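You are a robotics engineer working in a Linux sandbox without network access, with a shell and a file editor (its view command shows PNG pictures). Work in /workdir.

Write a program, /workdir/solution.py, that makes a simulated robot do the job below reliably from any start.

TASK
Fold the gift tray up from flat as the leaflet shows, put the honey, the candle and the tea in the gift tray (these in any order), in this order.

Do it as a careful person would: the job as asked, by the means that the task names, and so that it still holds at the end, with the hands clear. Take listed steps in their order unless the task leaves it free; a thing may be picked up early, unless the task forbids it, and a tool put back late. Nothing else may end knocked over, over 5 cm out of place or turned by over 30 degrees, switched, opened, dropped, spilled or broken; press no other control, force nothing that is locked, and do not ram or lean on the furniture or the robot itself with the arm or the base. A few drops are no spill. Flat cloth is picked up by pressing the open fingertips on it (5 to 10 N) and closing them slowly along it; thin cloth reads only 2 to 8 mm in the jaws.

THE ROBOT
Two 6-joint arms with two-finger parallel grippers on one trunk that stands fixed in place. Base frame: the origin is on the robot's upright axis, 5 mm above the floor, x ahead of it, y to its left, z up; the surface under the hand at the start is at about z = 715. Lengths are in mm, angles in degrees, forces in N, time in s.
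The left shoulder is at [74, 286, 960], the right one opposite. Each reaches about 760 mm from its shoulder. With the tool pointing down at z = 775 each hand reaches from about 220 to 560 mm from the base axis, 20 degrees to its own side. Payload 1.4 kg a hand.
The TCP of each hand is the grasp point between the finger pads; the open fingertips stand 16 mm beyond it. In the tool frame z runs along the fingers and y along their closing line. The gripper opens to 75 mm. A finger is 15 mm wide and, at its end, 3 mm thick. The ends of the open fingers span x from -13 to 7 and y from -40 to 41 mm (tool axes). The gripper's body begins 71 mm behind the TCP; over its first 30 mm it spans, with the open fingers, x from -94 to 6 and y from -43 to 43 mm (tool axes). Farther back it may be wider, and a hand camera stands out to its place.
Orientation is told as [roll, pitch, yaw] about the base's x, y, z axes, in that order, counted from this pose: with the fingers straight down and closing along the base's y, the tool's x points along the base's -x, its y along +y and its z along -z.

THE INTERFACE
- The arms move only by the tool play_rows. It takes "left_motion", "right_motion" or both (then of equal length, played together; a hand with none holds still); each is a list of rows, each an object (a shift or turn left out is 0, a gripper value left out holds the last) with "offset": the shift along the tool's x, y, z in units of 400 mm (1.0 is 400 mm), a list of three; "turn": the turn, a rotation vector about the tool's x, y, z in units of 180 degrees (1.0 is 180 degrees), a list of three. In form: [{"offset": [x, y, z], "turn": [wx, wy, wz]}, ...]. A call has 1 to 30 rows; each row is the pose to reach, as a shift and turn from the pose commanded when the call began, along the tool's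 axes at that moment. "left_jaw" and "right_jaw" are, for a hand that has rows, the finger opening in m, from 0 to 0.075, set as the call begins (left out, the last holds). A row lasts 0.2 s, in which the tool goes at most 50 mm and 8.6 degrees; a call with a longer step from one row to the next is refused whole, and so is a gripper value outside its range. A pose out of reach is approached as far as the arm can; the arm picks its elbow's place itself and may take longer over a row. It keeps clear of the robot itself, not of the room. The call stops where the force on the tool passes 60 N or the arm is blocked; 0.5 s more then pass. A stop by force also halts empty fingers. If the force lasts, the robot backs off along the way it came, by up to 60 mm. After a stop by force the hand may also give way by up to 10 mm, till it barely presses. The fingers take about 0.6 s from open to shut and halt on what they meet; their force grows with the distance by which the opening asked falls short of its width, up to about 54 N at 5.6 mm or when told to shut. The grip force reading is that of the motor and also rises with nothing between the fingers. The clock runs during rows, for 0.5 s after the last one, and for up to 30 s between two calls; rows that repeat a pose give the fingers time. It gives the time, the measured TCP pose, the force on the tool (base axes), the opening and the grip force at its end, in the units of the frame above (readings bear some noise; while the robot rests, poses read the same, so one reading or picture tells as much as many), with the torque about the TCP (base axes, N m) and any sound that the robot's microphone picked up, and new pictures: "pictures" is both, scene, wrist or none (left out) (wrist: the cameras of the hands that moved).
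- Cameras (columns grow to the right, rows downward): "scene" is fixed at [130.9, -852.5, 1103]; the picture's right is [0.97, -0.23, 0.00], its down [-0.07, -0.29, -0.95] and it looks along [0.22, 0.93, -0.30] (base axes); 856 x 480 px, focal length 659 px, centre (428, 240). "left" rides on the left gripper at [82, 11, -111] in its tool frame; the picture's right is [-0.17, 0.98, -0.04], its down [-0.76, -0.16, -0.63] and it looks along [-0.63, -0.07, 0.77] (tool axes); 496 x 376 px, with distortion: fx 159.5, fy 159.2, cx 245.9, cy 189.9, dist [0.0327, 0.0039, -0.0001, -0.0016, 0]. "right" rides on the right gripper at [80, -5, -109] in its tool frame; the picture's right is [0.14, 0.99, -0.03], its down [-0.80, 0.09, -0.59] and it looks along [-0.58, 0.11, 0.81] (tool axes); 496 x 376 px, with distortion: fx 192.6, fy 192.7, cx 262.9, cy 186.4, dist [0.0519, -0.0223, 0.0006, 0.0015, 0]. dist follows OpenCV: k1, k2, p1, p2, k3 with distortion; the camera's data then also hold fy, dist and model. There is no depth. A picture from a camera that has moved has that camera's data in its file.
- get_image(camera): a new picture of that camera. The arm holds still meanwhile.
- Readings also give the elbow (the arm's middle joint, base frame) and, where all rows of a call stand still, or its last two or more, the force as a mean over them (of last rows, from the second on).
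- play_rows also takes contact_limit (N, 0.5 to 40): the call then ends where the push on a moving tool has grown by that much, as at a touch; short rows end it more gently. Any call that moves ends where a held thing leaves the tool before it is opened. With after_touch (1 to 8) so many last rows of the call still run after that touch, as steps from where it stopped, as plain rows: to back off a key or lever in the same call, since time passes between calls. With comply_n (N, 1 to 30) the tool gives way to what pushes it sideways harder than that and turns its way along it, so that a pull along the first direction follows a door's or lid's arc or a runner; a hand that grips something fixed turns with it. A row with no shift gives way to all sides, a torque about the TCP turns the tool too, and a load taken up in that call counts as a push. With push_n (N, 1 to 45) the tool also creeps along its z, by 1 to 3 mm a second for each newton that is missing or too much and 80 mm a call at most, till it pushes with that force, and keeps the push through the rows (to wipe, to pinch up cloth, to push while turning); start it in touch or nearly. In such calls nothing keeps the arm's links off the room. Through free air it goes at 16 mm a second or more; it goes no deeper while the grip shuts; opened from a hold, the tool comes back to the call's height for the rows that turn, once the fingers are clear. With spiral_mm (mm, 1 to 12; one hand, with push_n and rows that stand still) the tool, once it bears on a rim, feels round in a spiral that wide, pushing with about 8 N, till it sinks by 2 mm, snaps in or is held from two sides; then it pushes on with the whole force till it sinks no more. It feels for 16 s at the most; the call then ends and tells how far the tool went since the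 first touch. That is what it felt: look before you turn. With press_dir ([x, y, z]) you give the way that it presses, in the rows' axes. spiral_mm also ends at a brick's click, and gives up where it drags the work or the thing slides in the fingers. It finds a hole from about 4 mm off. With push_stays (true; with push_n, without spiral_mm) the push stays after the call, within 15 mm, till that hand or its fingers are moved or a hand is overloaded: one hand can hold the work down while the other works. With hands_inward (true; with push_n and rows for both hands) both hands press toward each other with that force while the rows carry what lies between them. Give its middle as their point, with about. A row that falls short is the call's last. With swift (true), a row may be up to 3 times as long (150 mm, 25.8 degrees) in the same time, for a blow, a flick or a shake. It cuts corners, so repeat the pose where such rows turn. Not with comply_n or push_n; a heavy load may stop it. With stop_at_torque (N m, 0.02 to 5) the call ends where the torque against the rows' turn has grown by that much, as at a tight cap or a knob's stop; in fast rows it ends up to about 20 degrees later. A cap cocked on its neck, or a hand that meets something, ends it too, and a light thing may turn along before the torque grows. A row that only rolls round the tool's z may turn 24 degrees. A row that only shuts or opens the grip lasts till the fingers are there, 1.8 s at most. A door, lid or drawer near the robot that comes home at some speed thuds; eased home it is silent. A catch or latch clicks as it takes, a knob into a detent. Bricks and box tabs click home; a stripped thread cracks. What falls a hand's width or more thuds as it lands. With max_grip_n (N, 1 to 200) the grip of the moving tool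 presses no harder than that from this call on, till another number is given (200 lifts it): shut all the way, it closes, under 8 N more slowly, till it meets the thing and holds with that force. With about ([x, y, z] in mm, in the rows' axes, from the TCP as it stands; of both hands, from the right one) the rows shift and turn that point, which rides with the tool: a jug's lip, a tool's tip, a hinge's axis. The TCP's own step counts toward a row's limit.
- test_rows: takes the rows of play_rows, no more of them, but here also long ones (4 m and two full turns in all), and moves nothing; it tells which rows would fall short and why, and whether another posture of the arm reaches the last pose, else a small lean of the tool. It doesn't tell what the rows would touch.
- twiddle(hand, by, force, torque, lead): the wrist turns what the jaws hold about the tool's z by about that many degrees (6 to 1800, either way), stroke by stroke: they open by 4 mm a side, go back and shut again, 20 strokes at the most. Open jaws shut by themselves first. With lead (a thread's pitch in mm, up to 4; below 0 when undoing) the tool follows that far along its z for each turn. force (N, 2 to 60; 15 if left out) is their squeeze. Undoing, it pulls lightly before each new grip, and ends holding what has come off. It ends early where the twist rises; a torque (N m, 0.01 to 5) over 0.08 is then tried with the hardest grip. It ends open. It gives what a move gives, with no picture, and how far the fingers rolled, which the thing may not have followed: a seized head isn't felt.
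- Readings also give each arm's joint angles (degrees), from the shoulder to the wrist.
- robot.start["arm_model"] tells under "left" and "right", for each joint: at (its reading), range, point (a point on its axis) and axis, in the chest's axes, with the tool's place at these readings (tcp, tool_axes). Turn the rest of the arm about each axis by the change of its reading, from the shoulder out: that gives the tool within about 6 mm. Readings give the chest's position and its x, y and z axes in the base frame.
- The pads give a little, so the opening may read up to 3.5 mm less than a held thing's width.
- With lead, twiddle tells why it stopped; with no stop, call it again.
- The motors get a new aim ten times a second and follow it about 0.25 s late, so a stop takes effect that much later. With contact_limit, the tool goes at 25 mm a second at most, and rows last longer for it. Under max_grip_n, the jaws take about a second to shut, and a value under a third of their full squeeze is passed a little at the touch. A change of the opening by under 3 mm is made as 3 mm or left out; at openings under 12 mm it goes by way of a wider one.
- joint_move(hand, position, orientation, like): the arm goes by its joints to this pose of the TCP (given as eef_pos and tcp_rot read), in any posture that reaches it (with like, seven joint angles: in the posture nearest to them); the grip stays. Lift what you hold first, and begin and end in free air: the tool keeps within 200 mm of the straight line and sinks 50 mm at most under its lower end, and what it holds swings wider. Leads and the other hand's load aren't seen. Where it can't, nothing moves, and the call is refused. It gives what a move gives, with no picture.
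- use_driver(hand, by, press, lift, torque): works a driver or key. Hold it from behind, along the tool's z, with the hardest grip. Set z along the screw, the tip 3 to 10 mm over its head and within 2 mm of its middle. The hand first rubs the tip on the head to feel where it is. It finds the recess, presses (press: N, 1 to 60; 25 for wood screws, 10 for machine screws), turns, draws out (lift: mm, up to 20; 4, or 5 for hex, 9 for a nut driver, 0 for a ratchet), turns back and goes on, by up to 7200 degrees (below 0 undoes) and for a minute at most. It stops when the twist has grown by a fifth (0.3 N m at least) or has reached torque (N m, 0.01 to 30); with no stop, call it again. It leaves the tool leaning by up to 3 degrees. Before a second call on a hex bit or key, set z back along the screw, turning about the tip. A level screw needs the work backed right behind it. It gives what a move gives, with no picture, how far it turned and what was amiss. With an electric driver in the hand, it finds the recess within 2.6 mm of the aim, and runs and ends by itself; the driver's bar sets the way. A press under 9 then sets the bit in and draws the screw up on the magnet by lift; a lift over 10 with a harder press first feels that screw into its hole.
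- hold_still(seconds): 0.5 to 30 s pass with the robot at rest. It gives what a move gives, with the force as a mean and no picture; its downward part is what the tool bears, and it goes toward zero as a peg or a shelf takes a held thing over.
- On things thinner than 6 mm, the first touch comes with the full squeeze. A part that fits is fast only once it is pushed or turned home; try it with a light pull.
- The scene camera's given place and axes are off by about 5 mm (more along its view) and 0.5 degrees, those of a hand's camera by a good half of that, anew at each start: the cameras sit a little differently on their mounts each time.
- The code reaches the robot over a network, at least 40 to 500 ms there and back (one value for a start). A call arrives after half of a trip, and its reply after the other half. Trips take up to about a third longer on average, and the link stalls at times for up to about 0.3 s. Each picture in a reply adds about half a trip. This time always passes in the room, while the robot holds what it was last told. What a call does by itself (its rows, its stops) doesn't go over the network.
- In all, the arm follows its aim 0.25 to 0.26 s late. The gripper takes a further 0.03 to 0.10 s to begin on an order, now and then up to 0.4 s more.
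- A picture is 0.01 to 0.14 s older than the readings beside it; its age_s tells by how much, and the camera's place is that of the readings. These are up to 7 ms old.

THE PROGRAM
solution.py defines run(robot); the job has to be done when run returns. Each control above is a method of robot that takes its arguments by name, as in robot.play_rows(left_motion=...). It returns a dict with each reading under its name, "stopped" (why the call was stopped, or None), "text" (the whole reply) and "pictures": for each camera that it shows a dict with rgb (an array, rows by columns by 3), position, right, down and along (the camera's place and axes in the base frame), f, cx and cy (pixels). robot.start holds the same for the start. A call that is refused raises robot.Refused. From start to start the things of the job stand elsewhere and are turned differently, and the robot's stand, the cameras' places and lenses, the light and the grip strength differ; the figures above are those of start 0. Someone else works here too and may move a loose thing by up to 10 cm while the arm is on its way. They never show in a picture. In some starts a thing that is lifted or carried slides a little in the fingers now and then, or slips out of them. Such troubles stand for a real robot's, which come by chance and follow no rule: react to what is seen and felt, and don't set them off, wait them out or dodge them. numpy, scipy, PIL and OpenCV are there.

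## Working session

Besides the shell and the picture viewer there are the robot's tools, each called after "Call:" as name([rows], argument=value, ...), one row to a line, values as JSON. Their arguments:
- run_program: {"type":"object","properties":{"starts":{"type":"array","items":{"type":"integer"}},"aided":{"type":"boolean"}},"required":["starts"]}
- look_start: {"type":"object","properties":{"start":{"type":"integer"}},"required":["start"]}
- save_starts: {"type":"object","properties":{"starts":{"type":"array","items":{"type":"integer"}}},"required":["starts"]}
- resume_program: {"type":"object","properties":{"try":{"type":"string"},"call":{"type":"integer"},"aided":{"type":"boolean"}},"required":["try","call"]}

Start 0 reads:
time: 0.0
left_eef_pos: [264.2, 58.7, 957.6]
left_tcp_rot: [-0.6, 0.1, -0.8]
left_force: [0.3, -0.6, -0.9]
left_torque: [-0.02, 0.02, 0.03]
left_gripper_width: 75.0
left_gripper_force: 0.0
left_joint angles: [44.0, 16.1, 0.0, 91.3, 72.3, 89.5, 43.2]
left_elbow: [127.0, 235.2, 1214.0]
right_eef_pos: [303.5, -250.8, 947.8]
right_tcp_rot: [0.5, 0.3, 0.3]
right_force: [0.0, -0.8, 0.8]
right_torque: [0.02, 0.01, 0.01]
right_gripper_width: 75.0
right_gripper_force: 0.0
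right_joint angles: [9.5, 4.9, 0.0, 106.9, 68.4, 89.5, 9.1]
right_elbow: [102.1, -293.2, 1223.1]
chest position: [-0.0, 0.1, 960.2]
chest axes: [[1.0, 0.0, 0.0], [0.0, 1.0, 0.0], [0.0, 0.0, 1.0]]
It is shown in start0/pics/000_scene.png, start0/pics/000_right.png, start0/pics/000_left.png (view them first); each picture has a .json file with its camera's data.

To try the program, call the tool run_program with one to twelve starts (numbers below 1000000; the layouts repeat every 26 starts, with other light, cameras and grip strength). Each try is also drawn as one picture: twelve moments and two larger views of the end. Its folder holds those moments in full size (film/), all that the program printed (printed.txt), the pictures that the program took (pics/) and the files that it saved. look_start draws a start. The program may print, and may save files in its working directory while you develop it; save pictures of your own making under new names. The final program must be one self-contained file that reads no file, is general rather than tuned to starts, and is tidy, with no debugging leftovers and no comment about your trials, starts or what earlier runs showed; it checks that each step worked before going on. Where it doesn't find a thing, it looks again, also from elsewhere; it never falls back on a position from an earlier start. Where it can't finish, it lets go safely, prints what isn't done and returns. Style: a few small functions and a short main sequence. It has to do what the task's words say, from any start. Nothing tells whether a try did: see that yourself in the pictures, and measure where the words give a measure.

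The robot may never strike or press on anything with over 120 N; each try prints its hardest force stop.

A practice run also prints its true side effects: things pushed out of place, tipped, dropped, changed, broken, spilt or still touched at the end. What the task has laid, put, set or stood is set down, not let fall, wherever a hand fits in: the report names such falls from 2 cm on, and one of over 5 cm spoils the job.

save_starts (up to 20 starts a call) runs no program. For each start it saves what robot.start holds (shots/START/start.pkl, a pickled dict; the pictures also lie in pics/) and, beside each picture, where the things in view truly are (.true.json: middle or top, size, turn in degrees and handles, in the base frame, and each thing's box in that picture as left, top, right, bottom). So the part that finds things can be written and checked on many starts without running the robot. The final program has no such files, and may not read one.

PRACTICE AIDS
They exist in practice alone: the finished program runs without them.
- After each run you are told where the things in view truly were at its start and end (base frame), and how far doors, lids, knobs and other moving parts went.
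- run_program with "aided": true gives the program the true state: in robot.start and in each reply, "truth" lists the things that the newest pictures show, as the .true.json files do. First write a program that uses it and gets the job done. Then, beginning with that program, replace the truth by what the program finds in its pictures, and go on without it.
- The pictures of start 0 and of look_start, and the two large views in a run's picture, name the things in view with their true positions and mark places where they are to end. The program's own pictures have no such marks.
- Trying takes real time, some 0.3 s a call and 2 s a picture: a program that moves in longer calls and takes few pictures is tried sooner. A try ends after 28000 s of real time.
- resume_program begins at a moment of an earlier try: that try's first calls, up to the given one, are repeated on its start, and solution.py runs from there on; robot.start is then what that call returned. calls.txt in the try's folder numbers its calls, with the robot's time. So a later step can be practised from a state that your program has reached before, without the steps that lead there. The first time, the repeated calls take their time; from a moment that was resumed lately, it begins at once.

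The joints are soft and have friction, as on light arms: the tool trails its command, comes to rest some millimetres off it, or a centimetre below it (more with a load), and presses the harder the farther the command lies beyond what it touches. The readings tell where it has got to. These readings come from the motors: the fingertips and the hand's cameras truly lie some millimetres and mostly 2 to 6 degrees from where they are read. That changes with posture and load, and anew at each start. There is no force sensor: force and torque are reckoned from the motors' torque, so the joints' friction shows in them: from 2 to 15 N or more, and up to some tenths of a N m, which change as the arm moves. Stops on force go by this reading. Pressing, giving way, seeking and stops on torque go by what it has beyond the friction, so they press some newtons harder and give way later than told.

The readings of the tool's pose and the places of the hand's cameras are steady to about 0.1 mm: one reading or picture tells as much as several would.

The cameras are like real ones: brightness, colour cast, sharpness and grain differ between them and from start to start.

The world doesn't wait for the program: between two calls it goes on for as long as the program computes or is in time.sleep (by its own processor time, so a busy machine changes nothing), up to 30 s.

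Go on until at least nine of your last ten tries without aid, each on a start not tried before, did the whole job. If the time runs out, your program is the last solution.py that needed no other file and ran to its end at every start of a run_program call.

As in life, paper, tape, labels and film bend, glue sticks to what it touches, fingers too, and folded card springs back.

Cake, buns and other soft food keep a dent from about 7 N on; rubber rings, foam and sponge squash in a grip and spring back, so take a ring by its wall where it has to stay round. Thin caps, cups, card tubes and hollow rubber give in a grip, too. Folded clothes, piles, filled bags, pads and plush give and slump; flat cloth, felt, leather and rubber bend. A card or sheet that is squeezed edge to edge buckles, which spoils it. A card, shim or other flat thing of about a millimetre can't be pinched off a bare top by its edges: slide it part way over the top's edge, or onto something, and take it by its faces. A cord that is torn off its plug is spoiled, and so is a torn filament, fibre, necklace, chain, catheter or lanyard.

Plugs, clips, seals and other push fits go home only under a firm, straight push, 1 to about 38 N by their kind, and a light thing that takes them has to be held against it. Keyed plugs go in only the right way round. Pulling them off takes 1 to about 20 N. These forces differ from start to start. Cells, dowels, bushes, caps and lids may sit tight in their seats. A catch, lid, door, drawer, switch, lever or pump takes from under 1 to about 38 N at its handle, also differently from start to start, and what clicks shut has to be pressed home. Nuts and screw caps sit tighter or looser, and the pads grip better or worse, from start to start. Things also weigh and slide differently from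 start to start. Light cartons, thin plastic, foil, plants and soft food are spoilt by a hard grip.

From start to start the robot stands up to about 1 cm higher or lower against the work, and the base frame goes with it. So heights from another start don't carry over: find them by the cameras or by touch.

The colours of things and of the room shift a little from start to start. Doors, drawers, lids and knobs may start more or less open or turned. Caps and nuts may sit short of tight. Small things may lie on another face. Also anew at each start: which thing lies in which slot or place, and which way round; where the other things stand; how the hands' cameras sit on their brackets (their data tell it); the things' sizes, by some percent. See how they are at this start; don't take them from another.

```bash
cd /workdir && ls -laR . | head -50 && cat start0/pics/*.json && nproc && free -g && python3 -V
```

```text
.:
total 16
drwxr-xr-x  4 agent agent 4096 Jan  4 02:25 .
drwxr-xr-x 22 root  root  4096 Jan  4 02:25 ..
drwxr-xr-x  2 agent agent 4096 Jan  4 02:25 pics
drwxr-xr-x  3 agent agent 4096 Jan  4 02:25 start0

./pics:
total 8
drwxr-xr-x 2 agent agent 4096 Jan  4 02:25 .
drwxr-xr-x 4 agent agent 4096 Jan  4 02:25 ..

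./start0:
total 12
drwxr-xr-x 3 agent agent 4096 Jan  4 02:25 .
drwxr-xr-x 4 agent agent 4096 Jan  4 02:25 ..
drwxr-xr-x 2 agent agent 4096 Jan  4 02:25 pics

./start0/pics:
total 1104
drwxr-xr-x 2 agent agent   4096 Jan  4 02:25 .
drwxr-xr-x 3 agent agent   4096 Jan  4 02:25 ..
-rw-r--r-- 1 agent agent    275 Jan  1  1970 000_left.json
-rw-r--r-- 1 agent agent 300099 Jan  1  1970 000_left.png
-rw-r--r-- 1 agent agent    275 Jan  1  1970 000_right.json
-rw-r--r-- 1 agent agent 270067 Jan  1  1970 000_right.png
-rw-r--r-- 1 agent agent    197 Jan  1  1970 000_scene.json
-rw-r--r-- 1 agent agent 536365 Jan  1  1970 000_scene.png
{"position": [183.3, 72.5, 1067.5], "right": [0.1833, 0.9825, 0.0345], "down": [0.7568, -0.1633, 0.6329], "along": [0.6274, -0.0899, -0.7735], "f": 159.5, "cx": 245.9, "cy": 189.9, "fy": 159.2, "dist": [0.0327, 0.0039, -0.0001, -0.0016, 0], "model": "radial", "age_s": 0.035}{"position": [223.1, -257.6, 1057.6], "right": [-0.1466, 0.9882, 0.0441], "down": [0.8046, 0.0932, 0.5865], "along": [0.5755, 0.1214, -0.8087], "f": 192.6, "cx": 262.9, "cy": 186.4, "fy": 192.7, "dist": [0.0519, -0.0223, 0.0006, 0.0015, 0], "model": "radial", "age_s": 0.033}{"position": [130.9, -852.5, 1103.0], "right": [0.9723, -0.2339, 0.0], "down": [-0.0703, -0.2924, -0.9537], "along": [0.2231, 0.9272, -0.3008], "f": 659.4, "cx": 428.0, "cy": 240.0, "age_s": 0.047}2
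               total        used        free      shared  buff/cache   available
Mem:               3           0           3           0           0           3
Swap:              0           0           0
Python 3.13.15
```

View /workdir/start0/pics/000_scene.png

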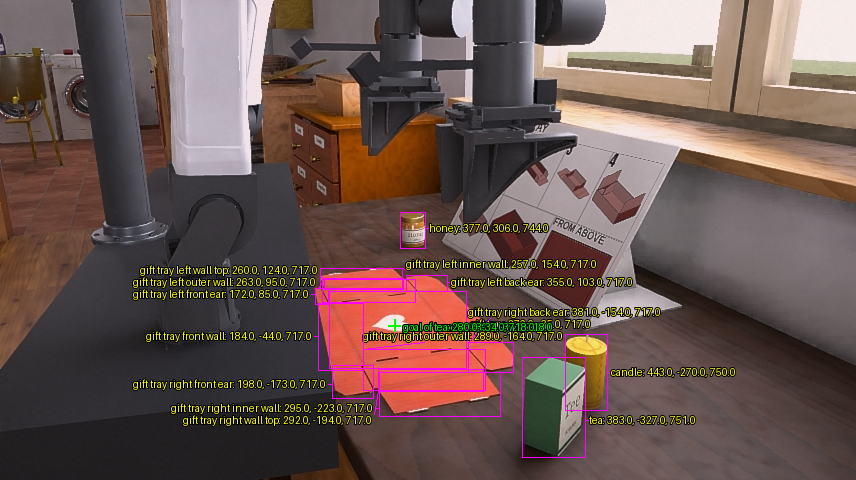

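View /workdir/start0/pics/000_right.png

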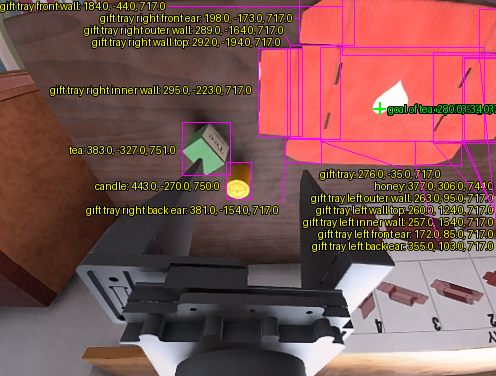

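View /workdir/start0/pics/000_left.png

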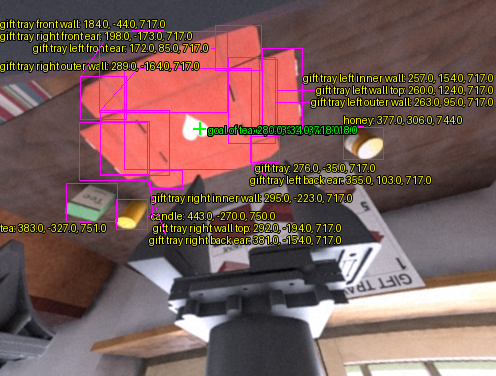

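Call:
save_starts(starts=[0,1,2,3,4,5,6,7,8,9,10,11,12])

```text
shots/0: start.pkl, pics/000_scene.true.json, pics/000_right.true.json, pics/000_left.true.json
shots/1: start.pkl, pics/000_scene.true.json, pics/000_right.true.json, pics/000_left.true.json
shots/2: start.pkl, pics/000_scene.true.json, pics/000_right.true.json, pics/000_left.true.json
shots/3: start.pkl, pics/000_scene.true.json, pics/000_right.true.json, pics/000_left.true.json
shots/4: start.pkl, pics/000_scene.true.json, pics/000_right.true.json, pics/000_left.true.json
shots/5: start.pkl, pics/000_scene.true.json, pics/000_right.true.json, pics/000_left.true.json
shots/6: start.pkl, pics/000_scene.true.json, pics/000_right.true.json, pics/000_left.true.json
shots/7: start.pkl, pics/000_scene.true.json, pics/000_right.true.json, pics/000_left.true.json
shots/8: start.pkl, pics/000_scene.true.json, pics/000_right.true.json, pics/000_left.true.json
shots/9: start.pkl, pics/000_scene.true.json, pics/000_right.true.json, pics/000_left.true.json
shots/10: start.pkl, pics/000_scene.true.json, pics/000_right.true.json, pics/000_left.true.json
shots/11: start.pkl, pics/000_scene.true.json, pics/000_right.true.json, pics/000_left.true.json
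shots/12: start.pkl, pics/000_scene.true.json, pics/000_right.true.json, pics/000_left.true.json
```

Call:
save_starts(starts=[13,14,15,16,17,18,19,20,21,22,23,24,25])

```text
shots/13: start.pkl, pics/000_scene.true.json, pics/000_right.true.json, pics/000_left.true.json
shots/14: start.pkl, pics/000_scene.true.json, pics/000_right.true.json, pics/000_left.true.json
shots/15: start.pkl, pics/000_scene.true.json, pics/000_right.true.json, pics/000_left.true.json
shots/16: start.pkl, pics/000_scene.true.json, pics/000_right.true.json, pics/000_left.true.json
shots/17: start.pkl, pics/000_scene.true.json, pics/000_right.true.json, pics/000_left.true.json
shots/18: start.pkl, pics/000_scene.true.json, pics/000_right.true.json, pics/000_left.true.json
shots/19: start.pkl, pics/000_scene.true.json, pics/000_right.true.json, pics/000_left.true.json
shots/20: start.pkl, pics/000_scene.true.json, pics/000_right.true.json, pics/000_left.true.json
shots/21: start.pkl, pics/000_scene.true.json, pics/000_right.true.json, pics/000_left.true.json
shots/22: start.pkl, pics/000_scene.true.json, pics/000_right.true.json, pics/000_left.true.json
shots/23: start.pkl, pics/000_scene.true.json, pics/000_right.true.json, pics/000_left.true.json
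shots/24: start.pkl, pics/000_scene.true.json, pics/000_right.true.json, pics/000_left.true.json
shots/25: start.pkl, pics/000_scene.true.json, pics/000_right.true.json, pics/000_left.true.json
```

```bash
cd /workdir && ls -la shots/0 shots/0/pics && cat shots/0/pics/000_scene.true.json && python3 -c "
import pickle
d=pickle.load(open('shots/0/start.pkl','rb'))
for k,v in d.items():
    if k=='pictures':
        for c,p in v.items():
            print(c,{a:(b if a!='rgb' else b.shape) for a,b in p.items()})
    else: print(k,repr(v))
"; pip list 2>/dev/null
```

```text
shots/0:
total 2316
drwxr-xr-x  3 agent agent    4096 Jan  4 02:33 .
drwxr-xr-x 28 agent agent    4096 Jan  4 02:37 ..
drwxr-xr-x  2 agent agent    4096 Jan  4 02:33 pics
-rw-r--r--  1 agent agent 2356436 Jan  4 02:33 start.pkl

shots/0/pics:
total 1096
drwxr-xr-x 2 agent agent   4096 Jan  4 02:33 .
drwxr-xr-x 3 agent agent   4096 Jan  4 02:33 ..
-rw-r--r-- 1 agent agent    275 Jan  1  1970 000_left.json
-rw-r--r-- 1 agent agent 288850 Jan  1  1970 000_left.png
-rw-r--r-- 1 agent agent   3361 Jan  1  1970 000_left.true.json
-rw-r--r-- 1 agent agent    275 Jan  1  1970 000_right.json
-rw-r--r-- 1 agent agent 254704 Jan  1  1970 000_right.png
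-rw-r--r-- 1 agent agent   3359 Jan  1  1970 000_right.true.json
-rw-r--r-- 1 agent agent    197 Jan  1  1970 000_scene.json
-rw-r--r-- 1 agent agent 537543 Jan  1  1970 000_scene.png
-rw-r--r-- 1 agent agent   3373 Jan  1  1970 000_scene.true.json
{"time_s": 0.0, "things": [{"name": "gift tray", "centre": [276.0, -35.0, 717.0], "size": [206.0, 133.0, 3.0], "yaw": -84.0, "tilt": 0, "foot_top_z": [715.0, 718.0], "box": [329, 291, 466, 368]}, {"name": "honey", "centre": [377.0, 306.0, 744.0], "size": [46.0, 46.0, 59.0], "yaw": 10.0, "tilt": 0, "foot_top_z": [715.0, 774.0], "box": [400, 212, 425, 248]}, {"name": "gift tray inside", "top": [280.0, -34.0, 718.0], "size": [162.0, 106.0], "yaw": -84.0}, {"name": "candle", "centre": [443.0, -270.0, 750.0], "size": [42.0, 42.0, 70.0], "yaw": 9.0, "tilt": 0, "foot_top_z": [715.0, 785.0], "box": [565, 334, 607, 410]}, {"name": "tea", "centre": [383.0, -327.0, 751.0], "size": [54.0, 39.0, 72.0], "yaw": 41.0, "tilt": 0, "foot_top_z": [715.0, 787.0], "box": [522, 357, 585, 457]}, {"name": "gift tray right inner wall", "centre": [295.0, -223.0, 717.0], "handles": [[297.0, -241.0, 717.0]], "moves": "turns", "axis": [-0.99, -0.1, 0.0], "pivot": [293.0, -197.0, 717.0], "now": 0.0, "shut_open": [90.0, 0.0], "box": [379, 372, 500, 416]}, {"name": "gift tray right wall top", "centre": [292.0, -194.0, 717.0], "moves": "turns", "axis": [-0.99, -0.1, 0.0], "pivot": [292.0, -190.0, 717.0], "now": 0.0, "shut_open": [90.0, 0.0], "box": [378, 369, 483, 391]}, {"name": "gift tray left outer wall", "centre": [263.0, 95.0, 717.0], "moves": "turns", "axis": [0.99, 0.1, 0.0], "pivot": [266.0, 68.0, 717.0], "now": 0.0, "shut_open": [90.0, 0.0], "box": [322, 279, 415, 302]}, {"name": "gift tray left wall top", "centre": [260.0, 124.0, 717.0], "moves": "turns",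 "axis": [0.99, 0.1, 0.0], "pivot": [261.0, 121.0, 717.0], "now": 0.0, "shut_open": [90.0, 0.0], "box": [324, 278, 403, 289]}, {"name": "gift tray right outer wall", "centre": [289.0, -164.0, 717.0], "moves": "turns", "axis": [-0.99, -0.1, 0.0], "pivot": [287.0, -138.0, 717.0], "now": 0.0, "shut_open": [90.0, 0.0], "box": [363, 349, 485, 390]}, {"name": "gift tray left inner wall", "centre": [257.0, 154.0, 717.0], "handles": [[256.0, 172.0, 717.0]], "moves": "turns", "axis": [0.99, 0.1, 0.0], "pivot": [260.0, 128.0, 717.0], "now": 0.0, "shut_open": [90.0, 0.0], "box": [320, 268, 402, 288]}, {"name": "gift tray left front ear", "centre": [172.0, 85.0, 717.0], "handles": [[174.0, 110.0, 717.0]], "moves": "turns", "axis": [0.99, 0.1, 0.0], "pivot": [173.0, 55.0, 717.0], "now": 0.0, "shut_open": [90.0, 0.0], "box": [315, 288, 328, 304]}, {"name": "gift tray left back ear", "centre": [355.0, 103.0, 717.0], "handles": [[348.0, 128.0, 717.0]], "moves": "turns", "axis": [0.99, 0.1, 0.0], "pivot": [360.0, 74.0, 717.0], "now": 0.0, "shut_open": [90.0, 0.0], "box": [406, 275, 447, 291]}, {"name": "gift tray right back ear", "centre": [381.0, -154.0, 717.0], "handles": [[379.0, -180.0, 717.0]], "moves": "turns", "axis": [-0.99, -0.1, 0.0], "pivot": [380.0, -125.0, 717.0], "now": 0.0, "shut_open": [90.0, 0.0], "box": [468, 342, 513, 372]}, {"name": "gift tray right front ear", "centre": [198.0, -173.0, 717.0], "handles": [[205.0, -197.0, 717.0]], "moves": "turns", "axis": [-0.99, -0.1, 0.0], "pivot": [193.0, -144.0, 717.0], "now": 0.0, "shut_open": [90.0, 0.0], "box": [332, 365, 373, 398]}, {"name": "gift tray front wall", "centre": [184.0, -44.0, 717.0], "moves": "turns", "axis": [-0.1, 0.99, 0.0], "pivot": [210.0, -41.0, 717.0], "now": 0.0, "shut_open": [90.0, 0.0], "box": [318, 303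, 363, 370]}]}stopped None
text 'time: 0.0\nleft_eef_pos: [264.2, 58.7, 957.6]\nleft_tcp_rot: [-0.6, 0.1, -0.8]\nleft_force: [0.3, -0.6, -0.9]\nleft_torque: [-0.02, 0.02, 0.03]\nleft_gripper_width: 75.0\nleft_gripper_force: 0.0\nleft_joint angles: [44.0, 16.1, 0.0, 91.3, 72.3, 89.5, 43.2]\nleft_elbow: [127.0, 235.2, 1214.0]\nright_eef_pos: [303.5, -250.8, 947.8]\nright_tcp_rot: [0.5, 0.3, 0.3]\nright_force: [0.0, -0.8, 0.8]\nright_torque: [0.02, 0.01, 0.01]\nright_gripper_width: 75.0\nright_gripper_force: 0.0\nright_joint angles: [9.5, 4.9, 0.0, 106.9, 68.4, 89.5, 9.1]\nright_elbow: [102.1, -293.2, 1223.1]\nchest position: [-0.0, 0.1, 960.2]\nchest axes: [[1.0, 0.0, 0.0], [0.0, 1.0, 0.0], [0.0, 0.0, 1.0]]'
time 0.0
left_eef_pos [264.2, 58.7, 957.6]
left_tcp_rot [-0.6, 0.1, -0.8]
left_force [0.3, -0.6, -0.9]
left_torque [-0.02, 0.02, 0.03]
left_gripper_width 75.0
left_gripper_force 0.0
left_joint angles [44.0, 16.1, 0.0, 91.3, 72.3, 89.5, 43.2]
left_elbow [127.0, 235.2, 1214.0]
right_eef_pos [303.5, -250.8, 947.8]
right_tcp_rot [0.5, 0.3, 0.3]
right_force [0.0, -0.8, 0.8]
right_torque [0.02, 0.01, 0.01]
right_gripper_width 75.0
right_gripper_force 0.0
right_joint angles [9.5, 4.9, 0.0, 106.9, 68.4, 89.5, 9.1]
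right_elbow [102.1, -293.2, 1223.1]
chest position [-0.0, 0.1, 960.2]
chest axes [[1.0, 0.0, 0.0], [0.0, 1.0, 0.0], [0.0, 0.0, 1.0]]
scene {'position': array([ 130.9, -852.5, 1103. ]), 'right': array([ 0.9723, -0.2339,  0.    ]), 'down': array([-0.0703, -0.2924, -0.9537]), 'along': array([ 0.2231,  0.9272, -0.3008]), 'f': 659.4, 'cx': 428.0, 'cy': 240.0, 'age_s': 0.047, 'rgb': (480, 856, 3)}
right {'position': array([ 223.1, -257.6, 1057.6]), 'right': array([-0.1466,  0.9882,  0.0441]), 'down': array([0.8046, 0.0932, 0.5865]), 'along': array([ 0.5755,  0.1214, -0.8087]), 'f': 192.6, 'cx': 262.9, 'cy': 186.4, 'fy': 192.7, 'dist': array([ 0.0519, -0.0223,  0.0006,  0.0015,  0.    ]), 'model': 'radial', 'age_s': 0.033, 'rgb': (376, 496, 3)}
left {'position': array([ 183.3,   72.5, 1067.5]), 'right': array([0.1833, 0.9825, 0.0345]), 'down': array([ 0.7568, -0.1633,  0.6329]), 'along': array([ 0.6274, -0.0899, -0.7735]), 'f': 159.5, 'cx': 245.9, 'cy': 189.9, 'fy': 159.2, 'dist': array([ 0.0327,  0.0039, -0.0001, -0.0016,  0.    ]), 'model': 'radial', 'age_s': 0.035, 'rgb': (376, 496, 3)}
arm_model {'left': {'at': [44.02, 16.13, 0.0, 91.26, 72.28, 89.51, 43.23], 'range': [[-148.0, 173.0], [-88.0, 118.0], [0.0, 0.0], [2.0, 175.0], [-88.0, 88.0], [2.0, 178.0], [-118.0, 118.0]], 'point': [[60.0, 300.0, -40.9], [74.4, 286.1, 0.0], [74.4, 286.1, 0.0], [127.1, 235.1, 253.6], [308.2, 60.2, 237.6], [336.9, 32.5, 163.9], [308.4, 59.5, 128.3]], 'axis': [[0.0, 0.0, -1.0], [0.6949, 0.7191, 0.0], [0.0, 0.0, 0.0], [0.6949, 0.7191, 0.0], [0.6949, 0.7191, 0.0], [0.7191, -0.6949, 0.0058], [0.0018, 0.0102, 0.9999]], 'slides': [False, False, False, False, False, False, False], 'tcp': [264.2, 58.8, -2.6], 'tool_axes': [[-0.9999, 0.0137, 0.0017], [0.0137, 0.9999, -0.0102], [-0.0018, -0.0102, -0.9999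]]}, 'right': {'at': [9.45, 4.9, 0.0, 106.87, 68.39, 89.45, 9.13], 'range': [[-148.0, 173.0], [-88.0, 118.0], [0.0, 0.0], [2.0, 175.0], [-88.0, 88.0], [2.0, 178.0], [-118.0, 118.0]], 'point': [[60.0, -300.0, -40.9], [79.7, -296.7, 0.0], [79.7, -296.7, 0.0], [102.0, -293.0, 263.0], [348.4, -252.0, 227.9], [387.1, -245.5, 153.8], [348.0, -251.7, 118.6]], 'axis': [[0.0, 0.0, 1.0], [-0.1642, 0.9864, 0.0], [0.0, 0.0, 0.0], [-0.1642, 0.9864, 0.0], [-0.1642, 0.9864, 0.0], [-0.9864, -0.1642, 0.0029], [-0.0045, 0.0089, -1.0]], 'slides': [False, False, False, False, False, False, False], 'tcp': [303.4, -250.8, -12.2], 'tool_axes': [[-1.0, -0.0056, 0.0044], [-0.0056, 0.9999, 0.0089], [-0.0045, 0.0089, -1.0]]}}
```

```bash
cd /workdir && cat > montage.py <<'E'
import sys,cv2,numpy as np
def montage(files,cols,out,scale=1.0,labels=None):
    ims=[cv2.imread(f) if isinstance(f,str) else f for f in files]
    ims=[cv2.resize(i,None,fx=scale,fy=scale,interpolation=cv2.INTER_AREA if scale<1 else cv2.INTER_CUBIC) for i in ims]
    h=max(i.shape[0] for i in ims);w=max(i.shape[1] for i in ims)
    rows=(len(ims)+cols-1)//cols
    M=np.zeros((rows*h,cols*w,3),np.uint8)
    for k,i in enumerate(ims):
        r,c=divmod(k,cols)
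        M[r*h:r*h+i.shape[0],c*w:c*w+i.shape[1]]=i
        if labels: cv2.putText(M,str(labels[k]),(c*w+5,r*h+18),0,0.6,(0,255,0),2)
    cv2.imwrite(out,M)
E
python3 -c "
from montage import *
montage([f'shots/{i}/pics/000_scene.png' for i in range(12)],3,'m1.png',0.7,list(range(12)))
montage([f'shots/{i}/pics/000_scene.png' for i in range(12,26)],3,'m2.png',0.7,list(range(12,26)))
import json
for i in range(26):
    T={}
    for c in ['scene','left','right']:
        for t in json.load(open(f'shots/{i}/pics/000_{c}.true.json'))['things']: T[t['name']]=t
    print(i,[(n,T[n].get('centre',T[n].get('top')),T[n]['size'],T[n]['yaw']) for n in ['gift tray','gift tray inside','honey','candle','tea'] if n in T], [n for n in T if not n.startswith('gift tray') and n not in ['honey','candle','tea']])
" | sed 's/\.0//g'
```

```text
0 [('gift tray', [276, -35, 717], [206, 133, 3], -84), ('gift tray inside', [280, -34, 718], [162, 106], -84), ('honey', [377, 306, 744], [46, 46, 59], 10), ('candle', [443, -270, 750], [42, 42, 70], 9), ('tea', [383, -327, 751], [54, 39, 72], 41)] []
1 [('gift tray', [331, 6, 728], [206, 133, 3], -126), ('gift tray inside', [334, 3, 729], [162, 106], -126), ('honey', [536, 274, 757], [45, 45, 62], 123), ('candle', [203, -351, 762], [46, 46, 71], 82), ('tea', [441, -353, 762], [59, 43, 72], 138)] []
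2 [('gift tray', [343, -14, 728], [206, 133, 3], -92), ('gift tray inside', [347, -14, 729], [162, 106], -92), ('honey', [445, 285, 755], [49, 49, 57], 118), ('candle', [506, -313, 760], [48, 48, 68], -24), ('tea', [322, -303, 766], [59, 43, 79], -93)] []
3 [('gift tray', [402, 82, 723], [206, 133, 3], -91), ('gift tray inside', [406, 81, 724], [162, 106], -91), ('honey', [306, 379, 752], [46, 46, 62], 153), ('candle', [257, -237, 755], [43, 43, 68], 4), ('tea', [458, -184, 761], [59, 43, 79], -30)] []
4 [('gift tray', [386, 106, 720], [206, 133, 3], -104), ('gift tray inside', [390, 105, 721], [162, 106], -104), ('honey', [508, 396, 747], [46, 46, 57], -128), ('candle', [419, -276, 755], [46, 46, 73], 114), ('tea', [304, -288, 757], [56, 41, 78], -163)] []
5 [('gift tray', [424, 81, 730], [206, 133, 3], -99), ('gift tray inside', [428, 81, 732], [162, 106], -99), ('honey', [263, 358, 758], [46, 46, 59], -105), ('candle', [543, -198, 765], [44, 44, 74], 66), ('tea', [596, -87, 766], [59, 43, 75], -71)] ['leaflet']
6 [('gift tray', [446, 70, 720], [206, 133, 3], -91), ('gift tray inside', [450, 70, 722], [162, 106], -91), ('honey', [424, 406, 748], [50, 50, 58], -130), ('candle', [554, -163, 751], [45, 45, 65], 62), ('tea', [404, -247, 758], [55, 40, 79], -100)] []
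7 [('gift tray', [457, 69, 728], [206, 133, 3], -84), ('gift tray inside', [461, 70, 729], [162, 106], -84), ('honey', [421, 461, 755], [49, 49, 58], -155), ('candle', [599, -89, 759], [44, 44, 65], -139), ('tea', [526, -249, 763], [56, 41, 73], 121)] ['leaflet']
8 [('gift tray', [349, 48, 730], [206, 133, 3], -75), ('gift tray inside', [353, 49, 732], [162, 106], -75), ('honey', [212, 399, 757], [48, 48, 56], 148), ('candle', [439, -204, 765], [46, 46, 71], 155), ('tea', [292, -273, 767], [55, 40, 75], -142)] ['leaflet']
9 [('gift tray', [353, 17, 718], [206, 133, 3], -99), ('gift tray inside', [357, 16, 719], [162, 106], -99), ('honey', [322, 348, 748], [46, 46, 64], -45), ('candle', [386, -283, 753], [43, 43, 74], -118), ('tea', [491, -239, 755], [52, 38, 78], 45)] []
10 [('gift tray', [332, 169, 719], [206, 133, 3], 119), ('gift tray inside', [328, 167, 721], [162, 106], 119), ('honey', [367, 403, 749], [49, 49, 63], -28), ('candle', [495, -35, 755], [45, 45, 75], -43), ('tea', [479, -173, 756], [53, 39, 78], -7)] ['leaflet']
11 [('gift tray', [396, -99, 726], [206, 133, 3], 83), ('gift tray inside', [392, -99, 727], [162, 106], 83), ('honey', [519, 111, 752], [46, 46, 56], -177), ('candle', [243, -296, 762], [45, 45, 75], -177), ('tea', [332, -399, 760], [51, 37, 71], 147)] []
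12 [('gift tray', [411, -2, 712], [206, 133, 3], 113), ('gift tray inside', [408, -3, 713], [162, 106], 113), ('honey', [524, 418, 740], [47, 47, 61], 80), ('candle', [540, -333, 745], [44, 44, 70], -15), ('tea', [379, -217, 749], [55, 40, 78], 135)] []
13 [('gift tray', [333, -120, 723], [206, 133, 3], -105), ('gift tray inside', [337, -121, 724], [162, 106], -105), ('honey', [413, 233, 752], [49, 49, 62], 98), ('candle', [504, -275, 755], [42, 42, 68], 85), ('tea', [456, -394, 760], [52, 38, 78], -35)] []
14 [('gift tray', [387, -151, 727], [206, 133, 3], 85), ('gift tray inside', [383, -151, 729], [162, 106], 85), ('honey', [442, 185, 754], [46, 46, 57], -27), ('candle', [536, -353, 763], [43, 43, 74], 55), ('tea', [269, -373, 766], [59, 43, 81], -88)] []
15 [('gift tray', [394, 14, 712], [206, 133, 3], 54), ('gift tray inside', [391, 17, 714], [162, 106], 54), ('honey', [486, 307, 742], [47, 47, 62], 12), ('candle', [384, -331, 744], [45, 45, 67], 59), ('tea', [428, -244, 746], [52, 38, 70], 23)] []
16 [('gift tray', [337, -103, 728], [206, 133, 3], -85), ('gift tray inside', [341, -102, 730], [162, 106], -85), ('honey', [380, 262, 756], [46, 46, 58], 107), ('candle', [380, -372, 762], [46, 46, 71], -67), ('tea', [417, -445, 762], [51, 37, 69], -172)] []
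17 [('gift tray', [377, 188, 724], [206, 133, 3], -54), ('gift tray inside', [380, 190, 726], [162, 106], -54), ('honey', [223, 453, 752], [51, 51, 59], 21), ('candle', [595, -94, 757], [41, 41, 68], -149), ('tea', [495, -114, 762], [59, 43, 79], 68)] ['leaflet']
18 [('gift tray', [455, -126, 722], [206, 133, 3], -123), ('gift tray inside', [458, -128, 724], [162, 106], -123), ('honey', [360, 30, 750], [48, 48, 58], -93), ('candle', [347, -490, 754], [43, 43, 67], 158), ('tea', [337, -407, 760], [57, 42, 78], 174)] []
19 [('gift tray', [295, 69, 715], [206, 133, 3], -55), ('gift tray inside', [298, 71, 717], [162, 106], -55), ('honey', [145, 478, 742], [46, 46, 57], 63), ('candle', [441, -131, 747], [41, 41, 67], -107), ('tea', [390, -208, 754], [54, 40, 80], -89)] ['leaflet']
20 [('gift tray', [374, -103, 719], [206, 133, 3], -99), ('gift tray inside', [378, -104, 721], [162, 106], -99), ('honey', [617, 187, 746], [47, 47, 57], -144), ('candle', [409, -374, 754], [41, 41, 73], 73), ('tea', [491, -378, 758], [57, 41, 80], 142)] []
21 [('gift tray', [351, -26, 726], [206, 133, 3], -39), ('gift tray inside', [353, -23, 727], [162, 106], -39), ('honey', [417, 338, 755], [51, 51, 62], 107), ('candle', [385, -353, 757], [47, 47, 66], 103), ('tea', [630, -248, 760], [52, 38, 71], -32)] []
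22 [('gift tray', [429, -24, 718], [206, 133, 3], 136), ('gift tray inside', [426, -27, 720], [162, 106], 136), ('honey', [355, 344, 745], [46, 46, 57], 150), ('candle', [641, -230, 751], [47, 47, 67], -44), ('tea', [522, -316, 757], [57, 42, 80], -163)] ['leaflet']
23 [('gift tray', [418, -181, 728], [206, 133, 3], 130), ('gift tray inside', [415, -184, 729], [162, 106], 130), ('honey', [537, 47, 755], [48, 48, 57], -29), ('candle', [271, -395, 764], [46, 46, 76], 133), ('tea', [454, -455, 766], [54, 40, 79], 142)] []
24 [('gift tray', [474, -68, 731], [206, 133, 3], -85), ('gift tray inside', [478, -67, 732], [162, 106], -85), ('honey', [364, 234, 761], [45, 45, 64], -4), ('candle', [730, -282, 764], [41, 41, 69], 67), ('tea', [376, -318, 769], [56, 40, 79], -57)] []
25 [('gift tray', [416, -82, 717], [206, 133, 3], -97), ('gift tray inside', [420, -82, 718], [162, 106], -97), ('honey', [543, 363, 746], [51, 51, 61], 72), ('candle', [591, -423, 749], [44, 44, 68], -9), ('tea', [265, -357, 752], [55, 40, 73], -104)] []
```

View /workdir/m1.png

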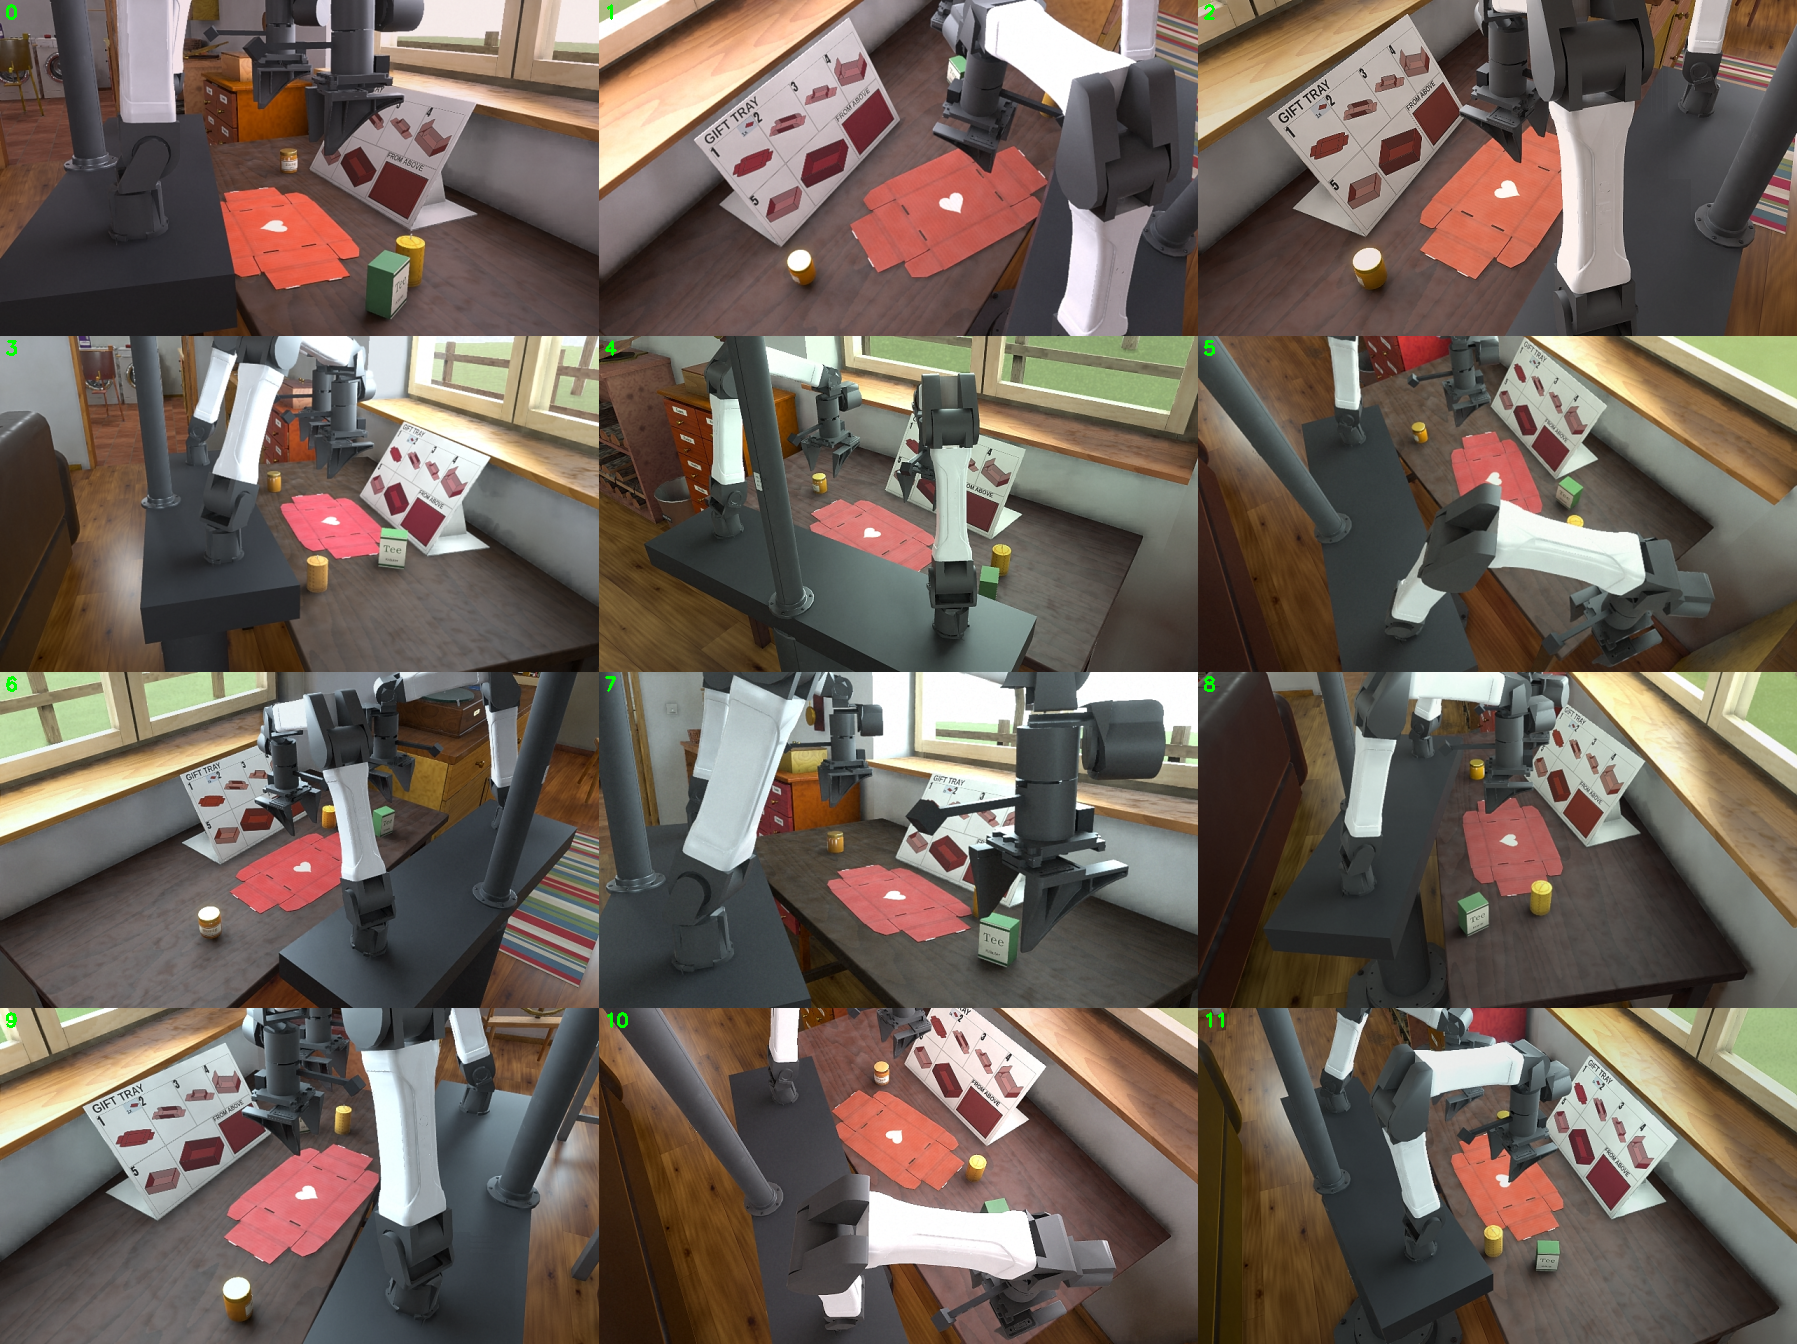

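View /workdir/m2.png

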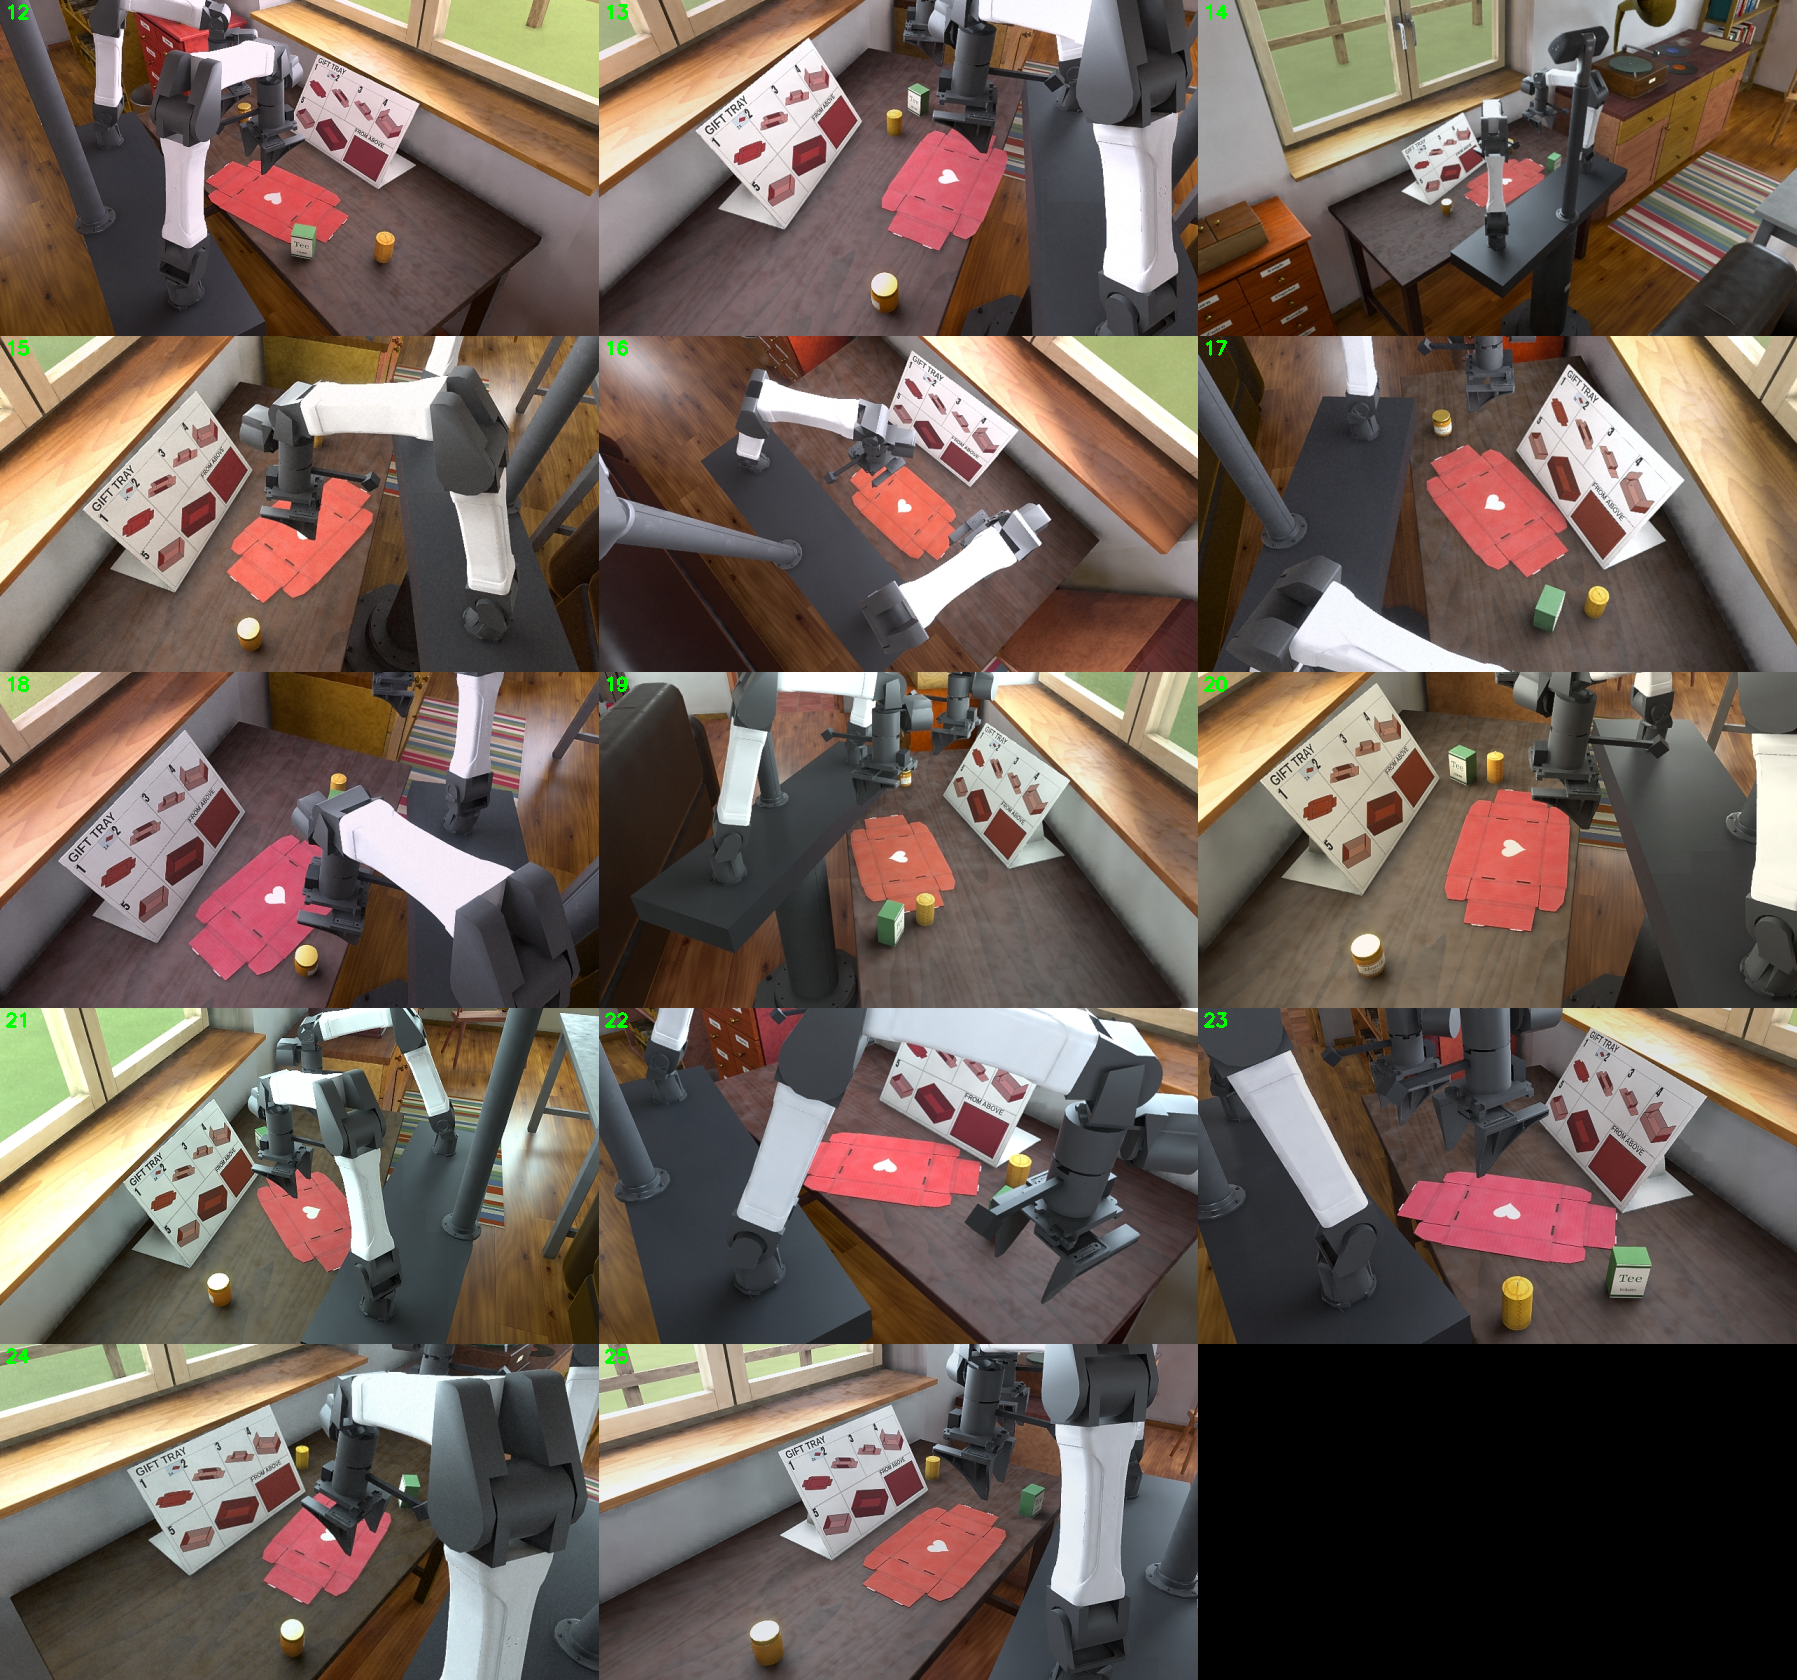

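```bash
cd /workdir && python3 -c "
from montage import *
a=cv2.imread('shots/1/pics/000_scene.png')[20:360,120:450]
b=cv2.imread('shots/20/pics/000_scene.png')[150:390,330:560]
c=cv2.imread('shots/7/pics/000_scene.png')[60:420,430:830]
d=cv2.imread('shots/22/pics/000_scene.png')[100:440,500:830]
montage([cv2.resize(a,None,fx=2.6,fy=2.6,interpolation=cv2.INTER_CUBIC),cv2.resize(b,None,fx=3.6,fy=3.6,interpolation=cv2.INTER_CUBIC),cv2.resize(c,None,fx=2.1,fy=2.1,interpolation=cv2.INTER_CUBIC),cv2.resize(d,None,fx=2.4,fy=2.4,interpolation=cv2.INTER_CUBIC)],2,'m1.png')
import json
for i in [5,10,22]:
    T={}
    for c in ['scene','left','right']:
        for t in json.load(open(f'shots/{i}/pics/000_{c}.true.json'))['things']: T[t['name']]=t
    for n,t in T.items():
        t.pop('box',0)
        if i==5 or n=='leaflet': print(str(t).replace('.0,',',').replace('.0]',']'))
"
```

```text
{'name': 'gift tray', 'centre': [424, 81, 730], 'size': [206, 133, 3], 'yaw': -99, 'tilt': 0, 'foot_top_z': [729, 732]}
{'name': 'honey', 'centre': [263, 358, 758], 'size': [46, 46, 59], 'yaw': -105, 'tilt': 0, 'foot_top_z': [729, 787]}
{'name': 'gift tray inside', 'top': [428, 81, 732], 'size': [162, 106], 'yaw': -99.0}
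{'name': 'candle', 'centre': [543, -198, 765], 'size': [44, 44, 74], 'yaw': 66, 'tilt': 0, 'foot_top_z': [729, 802]}
{'name': 'tea', 'centre': [596, -87, 766], 'size': [59, 43, 75], 'yaw': -71, 'tilt': 0, 'foot_top_z': [729, 804]}
{'name': 'gift tray left front ear', 'centre': [353, 223, 730], 'handles': [[361, 247, 730]], 'moves': 'turns', 'axis': [0.99, -0.15, 0], 'pivot': [347, 194, 730], 'now': 0, 'shut_open': [90, 0]}
{'name': 'gift tray front wall', 'centre': [332, 96, 730], 'moves': 'turns', 'axis': [0.15, 0.99, 0], 'pivot': [359, 91, 730], 'now': 0, 'shut_open': [90, 0]}
{'name': 'gift tray left outer wall', 'centre': [444, 210, 730], 'moves': 'turns', 'axis': [0.99, -0.15, 0], 'pivot': [440, 184, 730], 'now': 0, 'shut_open': [90, 0]}
{'name': 'gift tray left wall top', 'centre': [449, 239, 730], 'moves': 'turns', 'axis': [0.99, -0.15, 0], 'pivot': [448, 236, 730], 'now': 0, 'shut_open': [90, 0]}
{'name': 'gift tray left inner wall', 'centre': [453, 268, 730], 'handles': [[456, 286, 730]], 'moves': 'turns', 'axis': [0.99, -0.15, 0], 'pivot': [449, 243, 730], 'now': 0, 'shut_open': [90, 0]}
{'name': 'gift tray left back ear', 'centre': [535, 196, 730], 'handles': [[535, 221, 730]], 'moves': 'turns', 'axis': [0.99, -0.15, 0], 'pivot': [532, 166, 730], 'now': 0, 'shut_open': [90, 0]}
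{'name': 'gift tray back wall', 'centre': [517, 67, 730], 'moves': 'turns', 'axis': [-0.15, -0.99, 0], 'pivot': [490, 71, 730], 'now': 0, 'shut_open': [90, 0]}
{'name': 'gift tray right front ear', 'centre': [314, -33, 730], 'handles': [[314, -58, 730]], 'moves': 'turns', 'axis': [-0.99, 0.15, 0], 'pivot': [317, -3, 730], 'now': 0, 'shut_open': [90, 0]}
{'name': 'gift tray right outer wall', 'centre': [405, -47, 730], 'moves': 'turns', 'axis': [-0.99, 0.15, 0], 'pivot': [409, -21, 730], 'now': 0, 'shut_open': [90, 0]}
{'name': 'gift tray right wall top', 'centre': [400, -77, 730], 'moves': 'turns', 'axis': [-0.99, 0.15, 0], 'pivot': [401, -73, 730], 'now': 0, 'shut_open': [90, 0]}
{'name': 'leaflet', 'centre': [670, 219, 848], 'size': [420, 178, 239], 'yaw': -84, 'tilt': 0, 'foot_top_z': [729, 968]}
{'name': 'leaflet', 'centre': [604, 269, 837], 'size': [420, 178, 239], 'yaw': -75, 'tilt': 0, 'foot_top_z': [718, 957]}
{'name': 'leaflet', 'centre': [694, 55, 837], 'size': [420, 178, 239], 'yaw': -81, 'tilt': 0, 'foot_top_z': [717, 956]}
```

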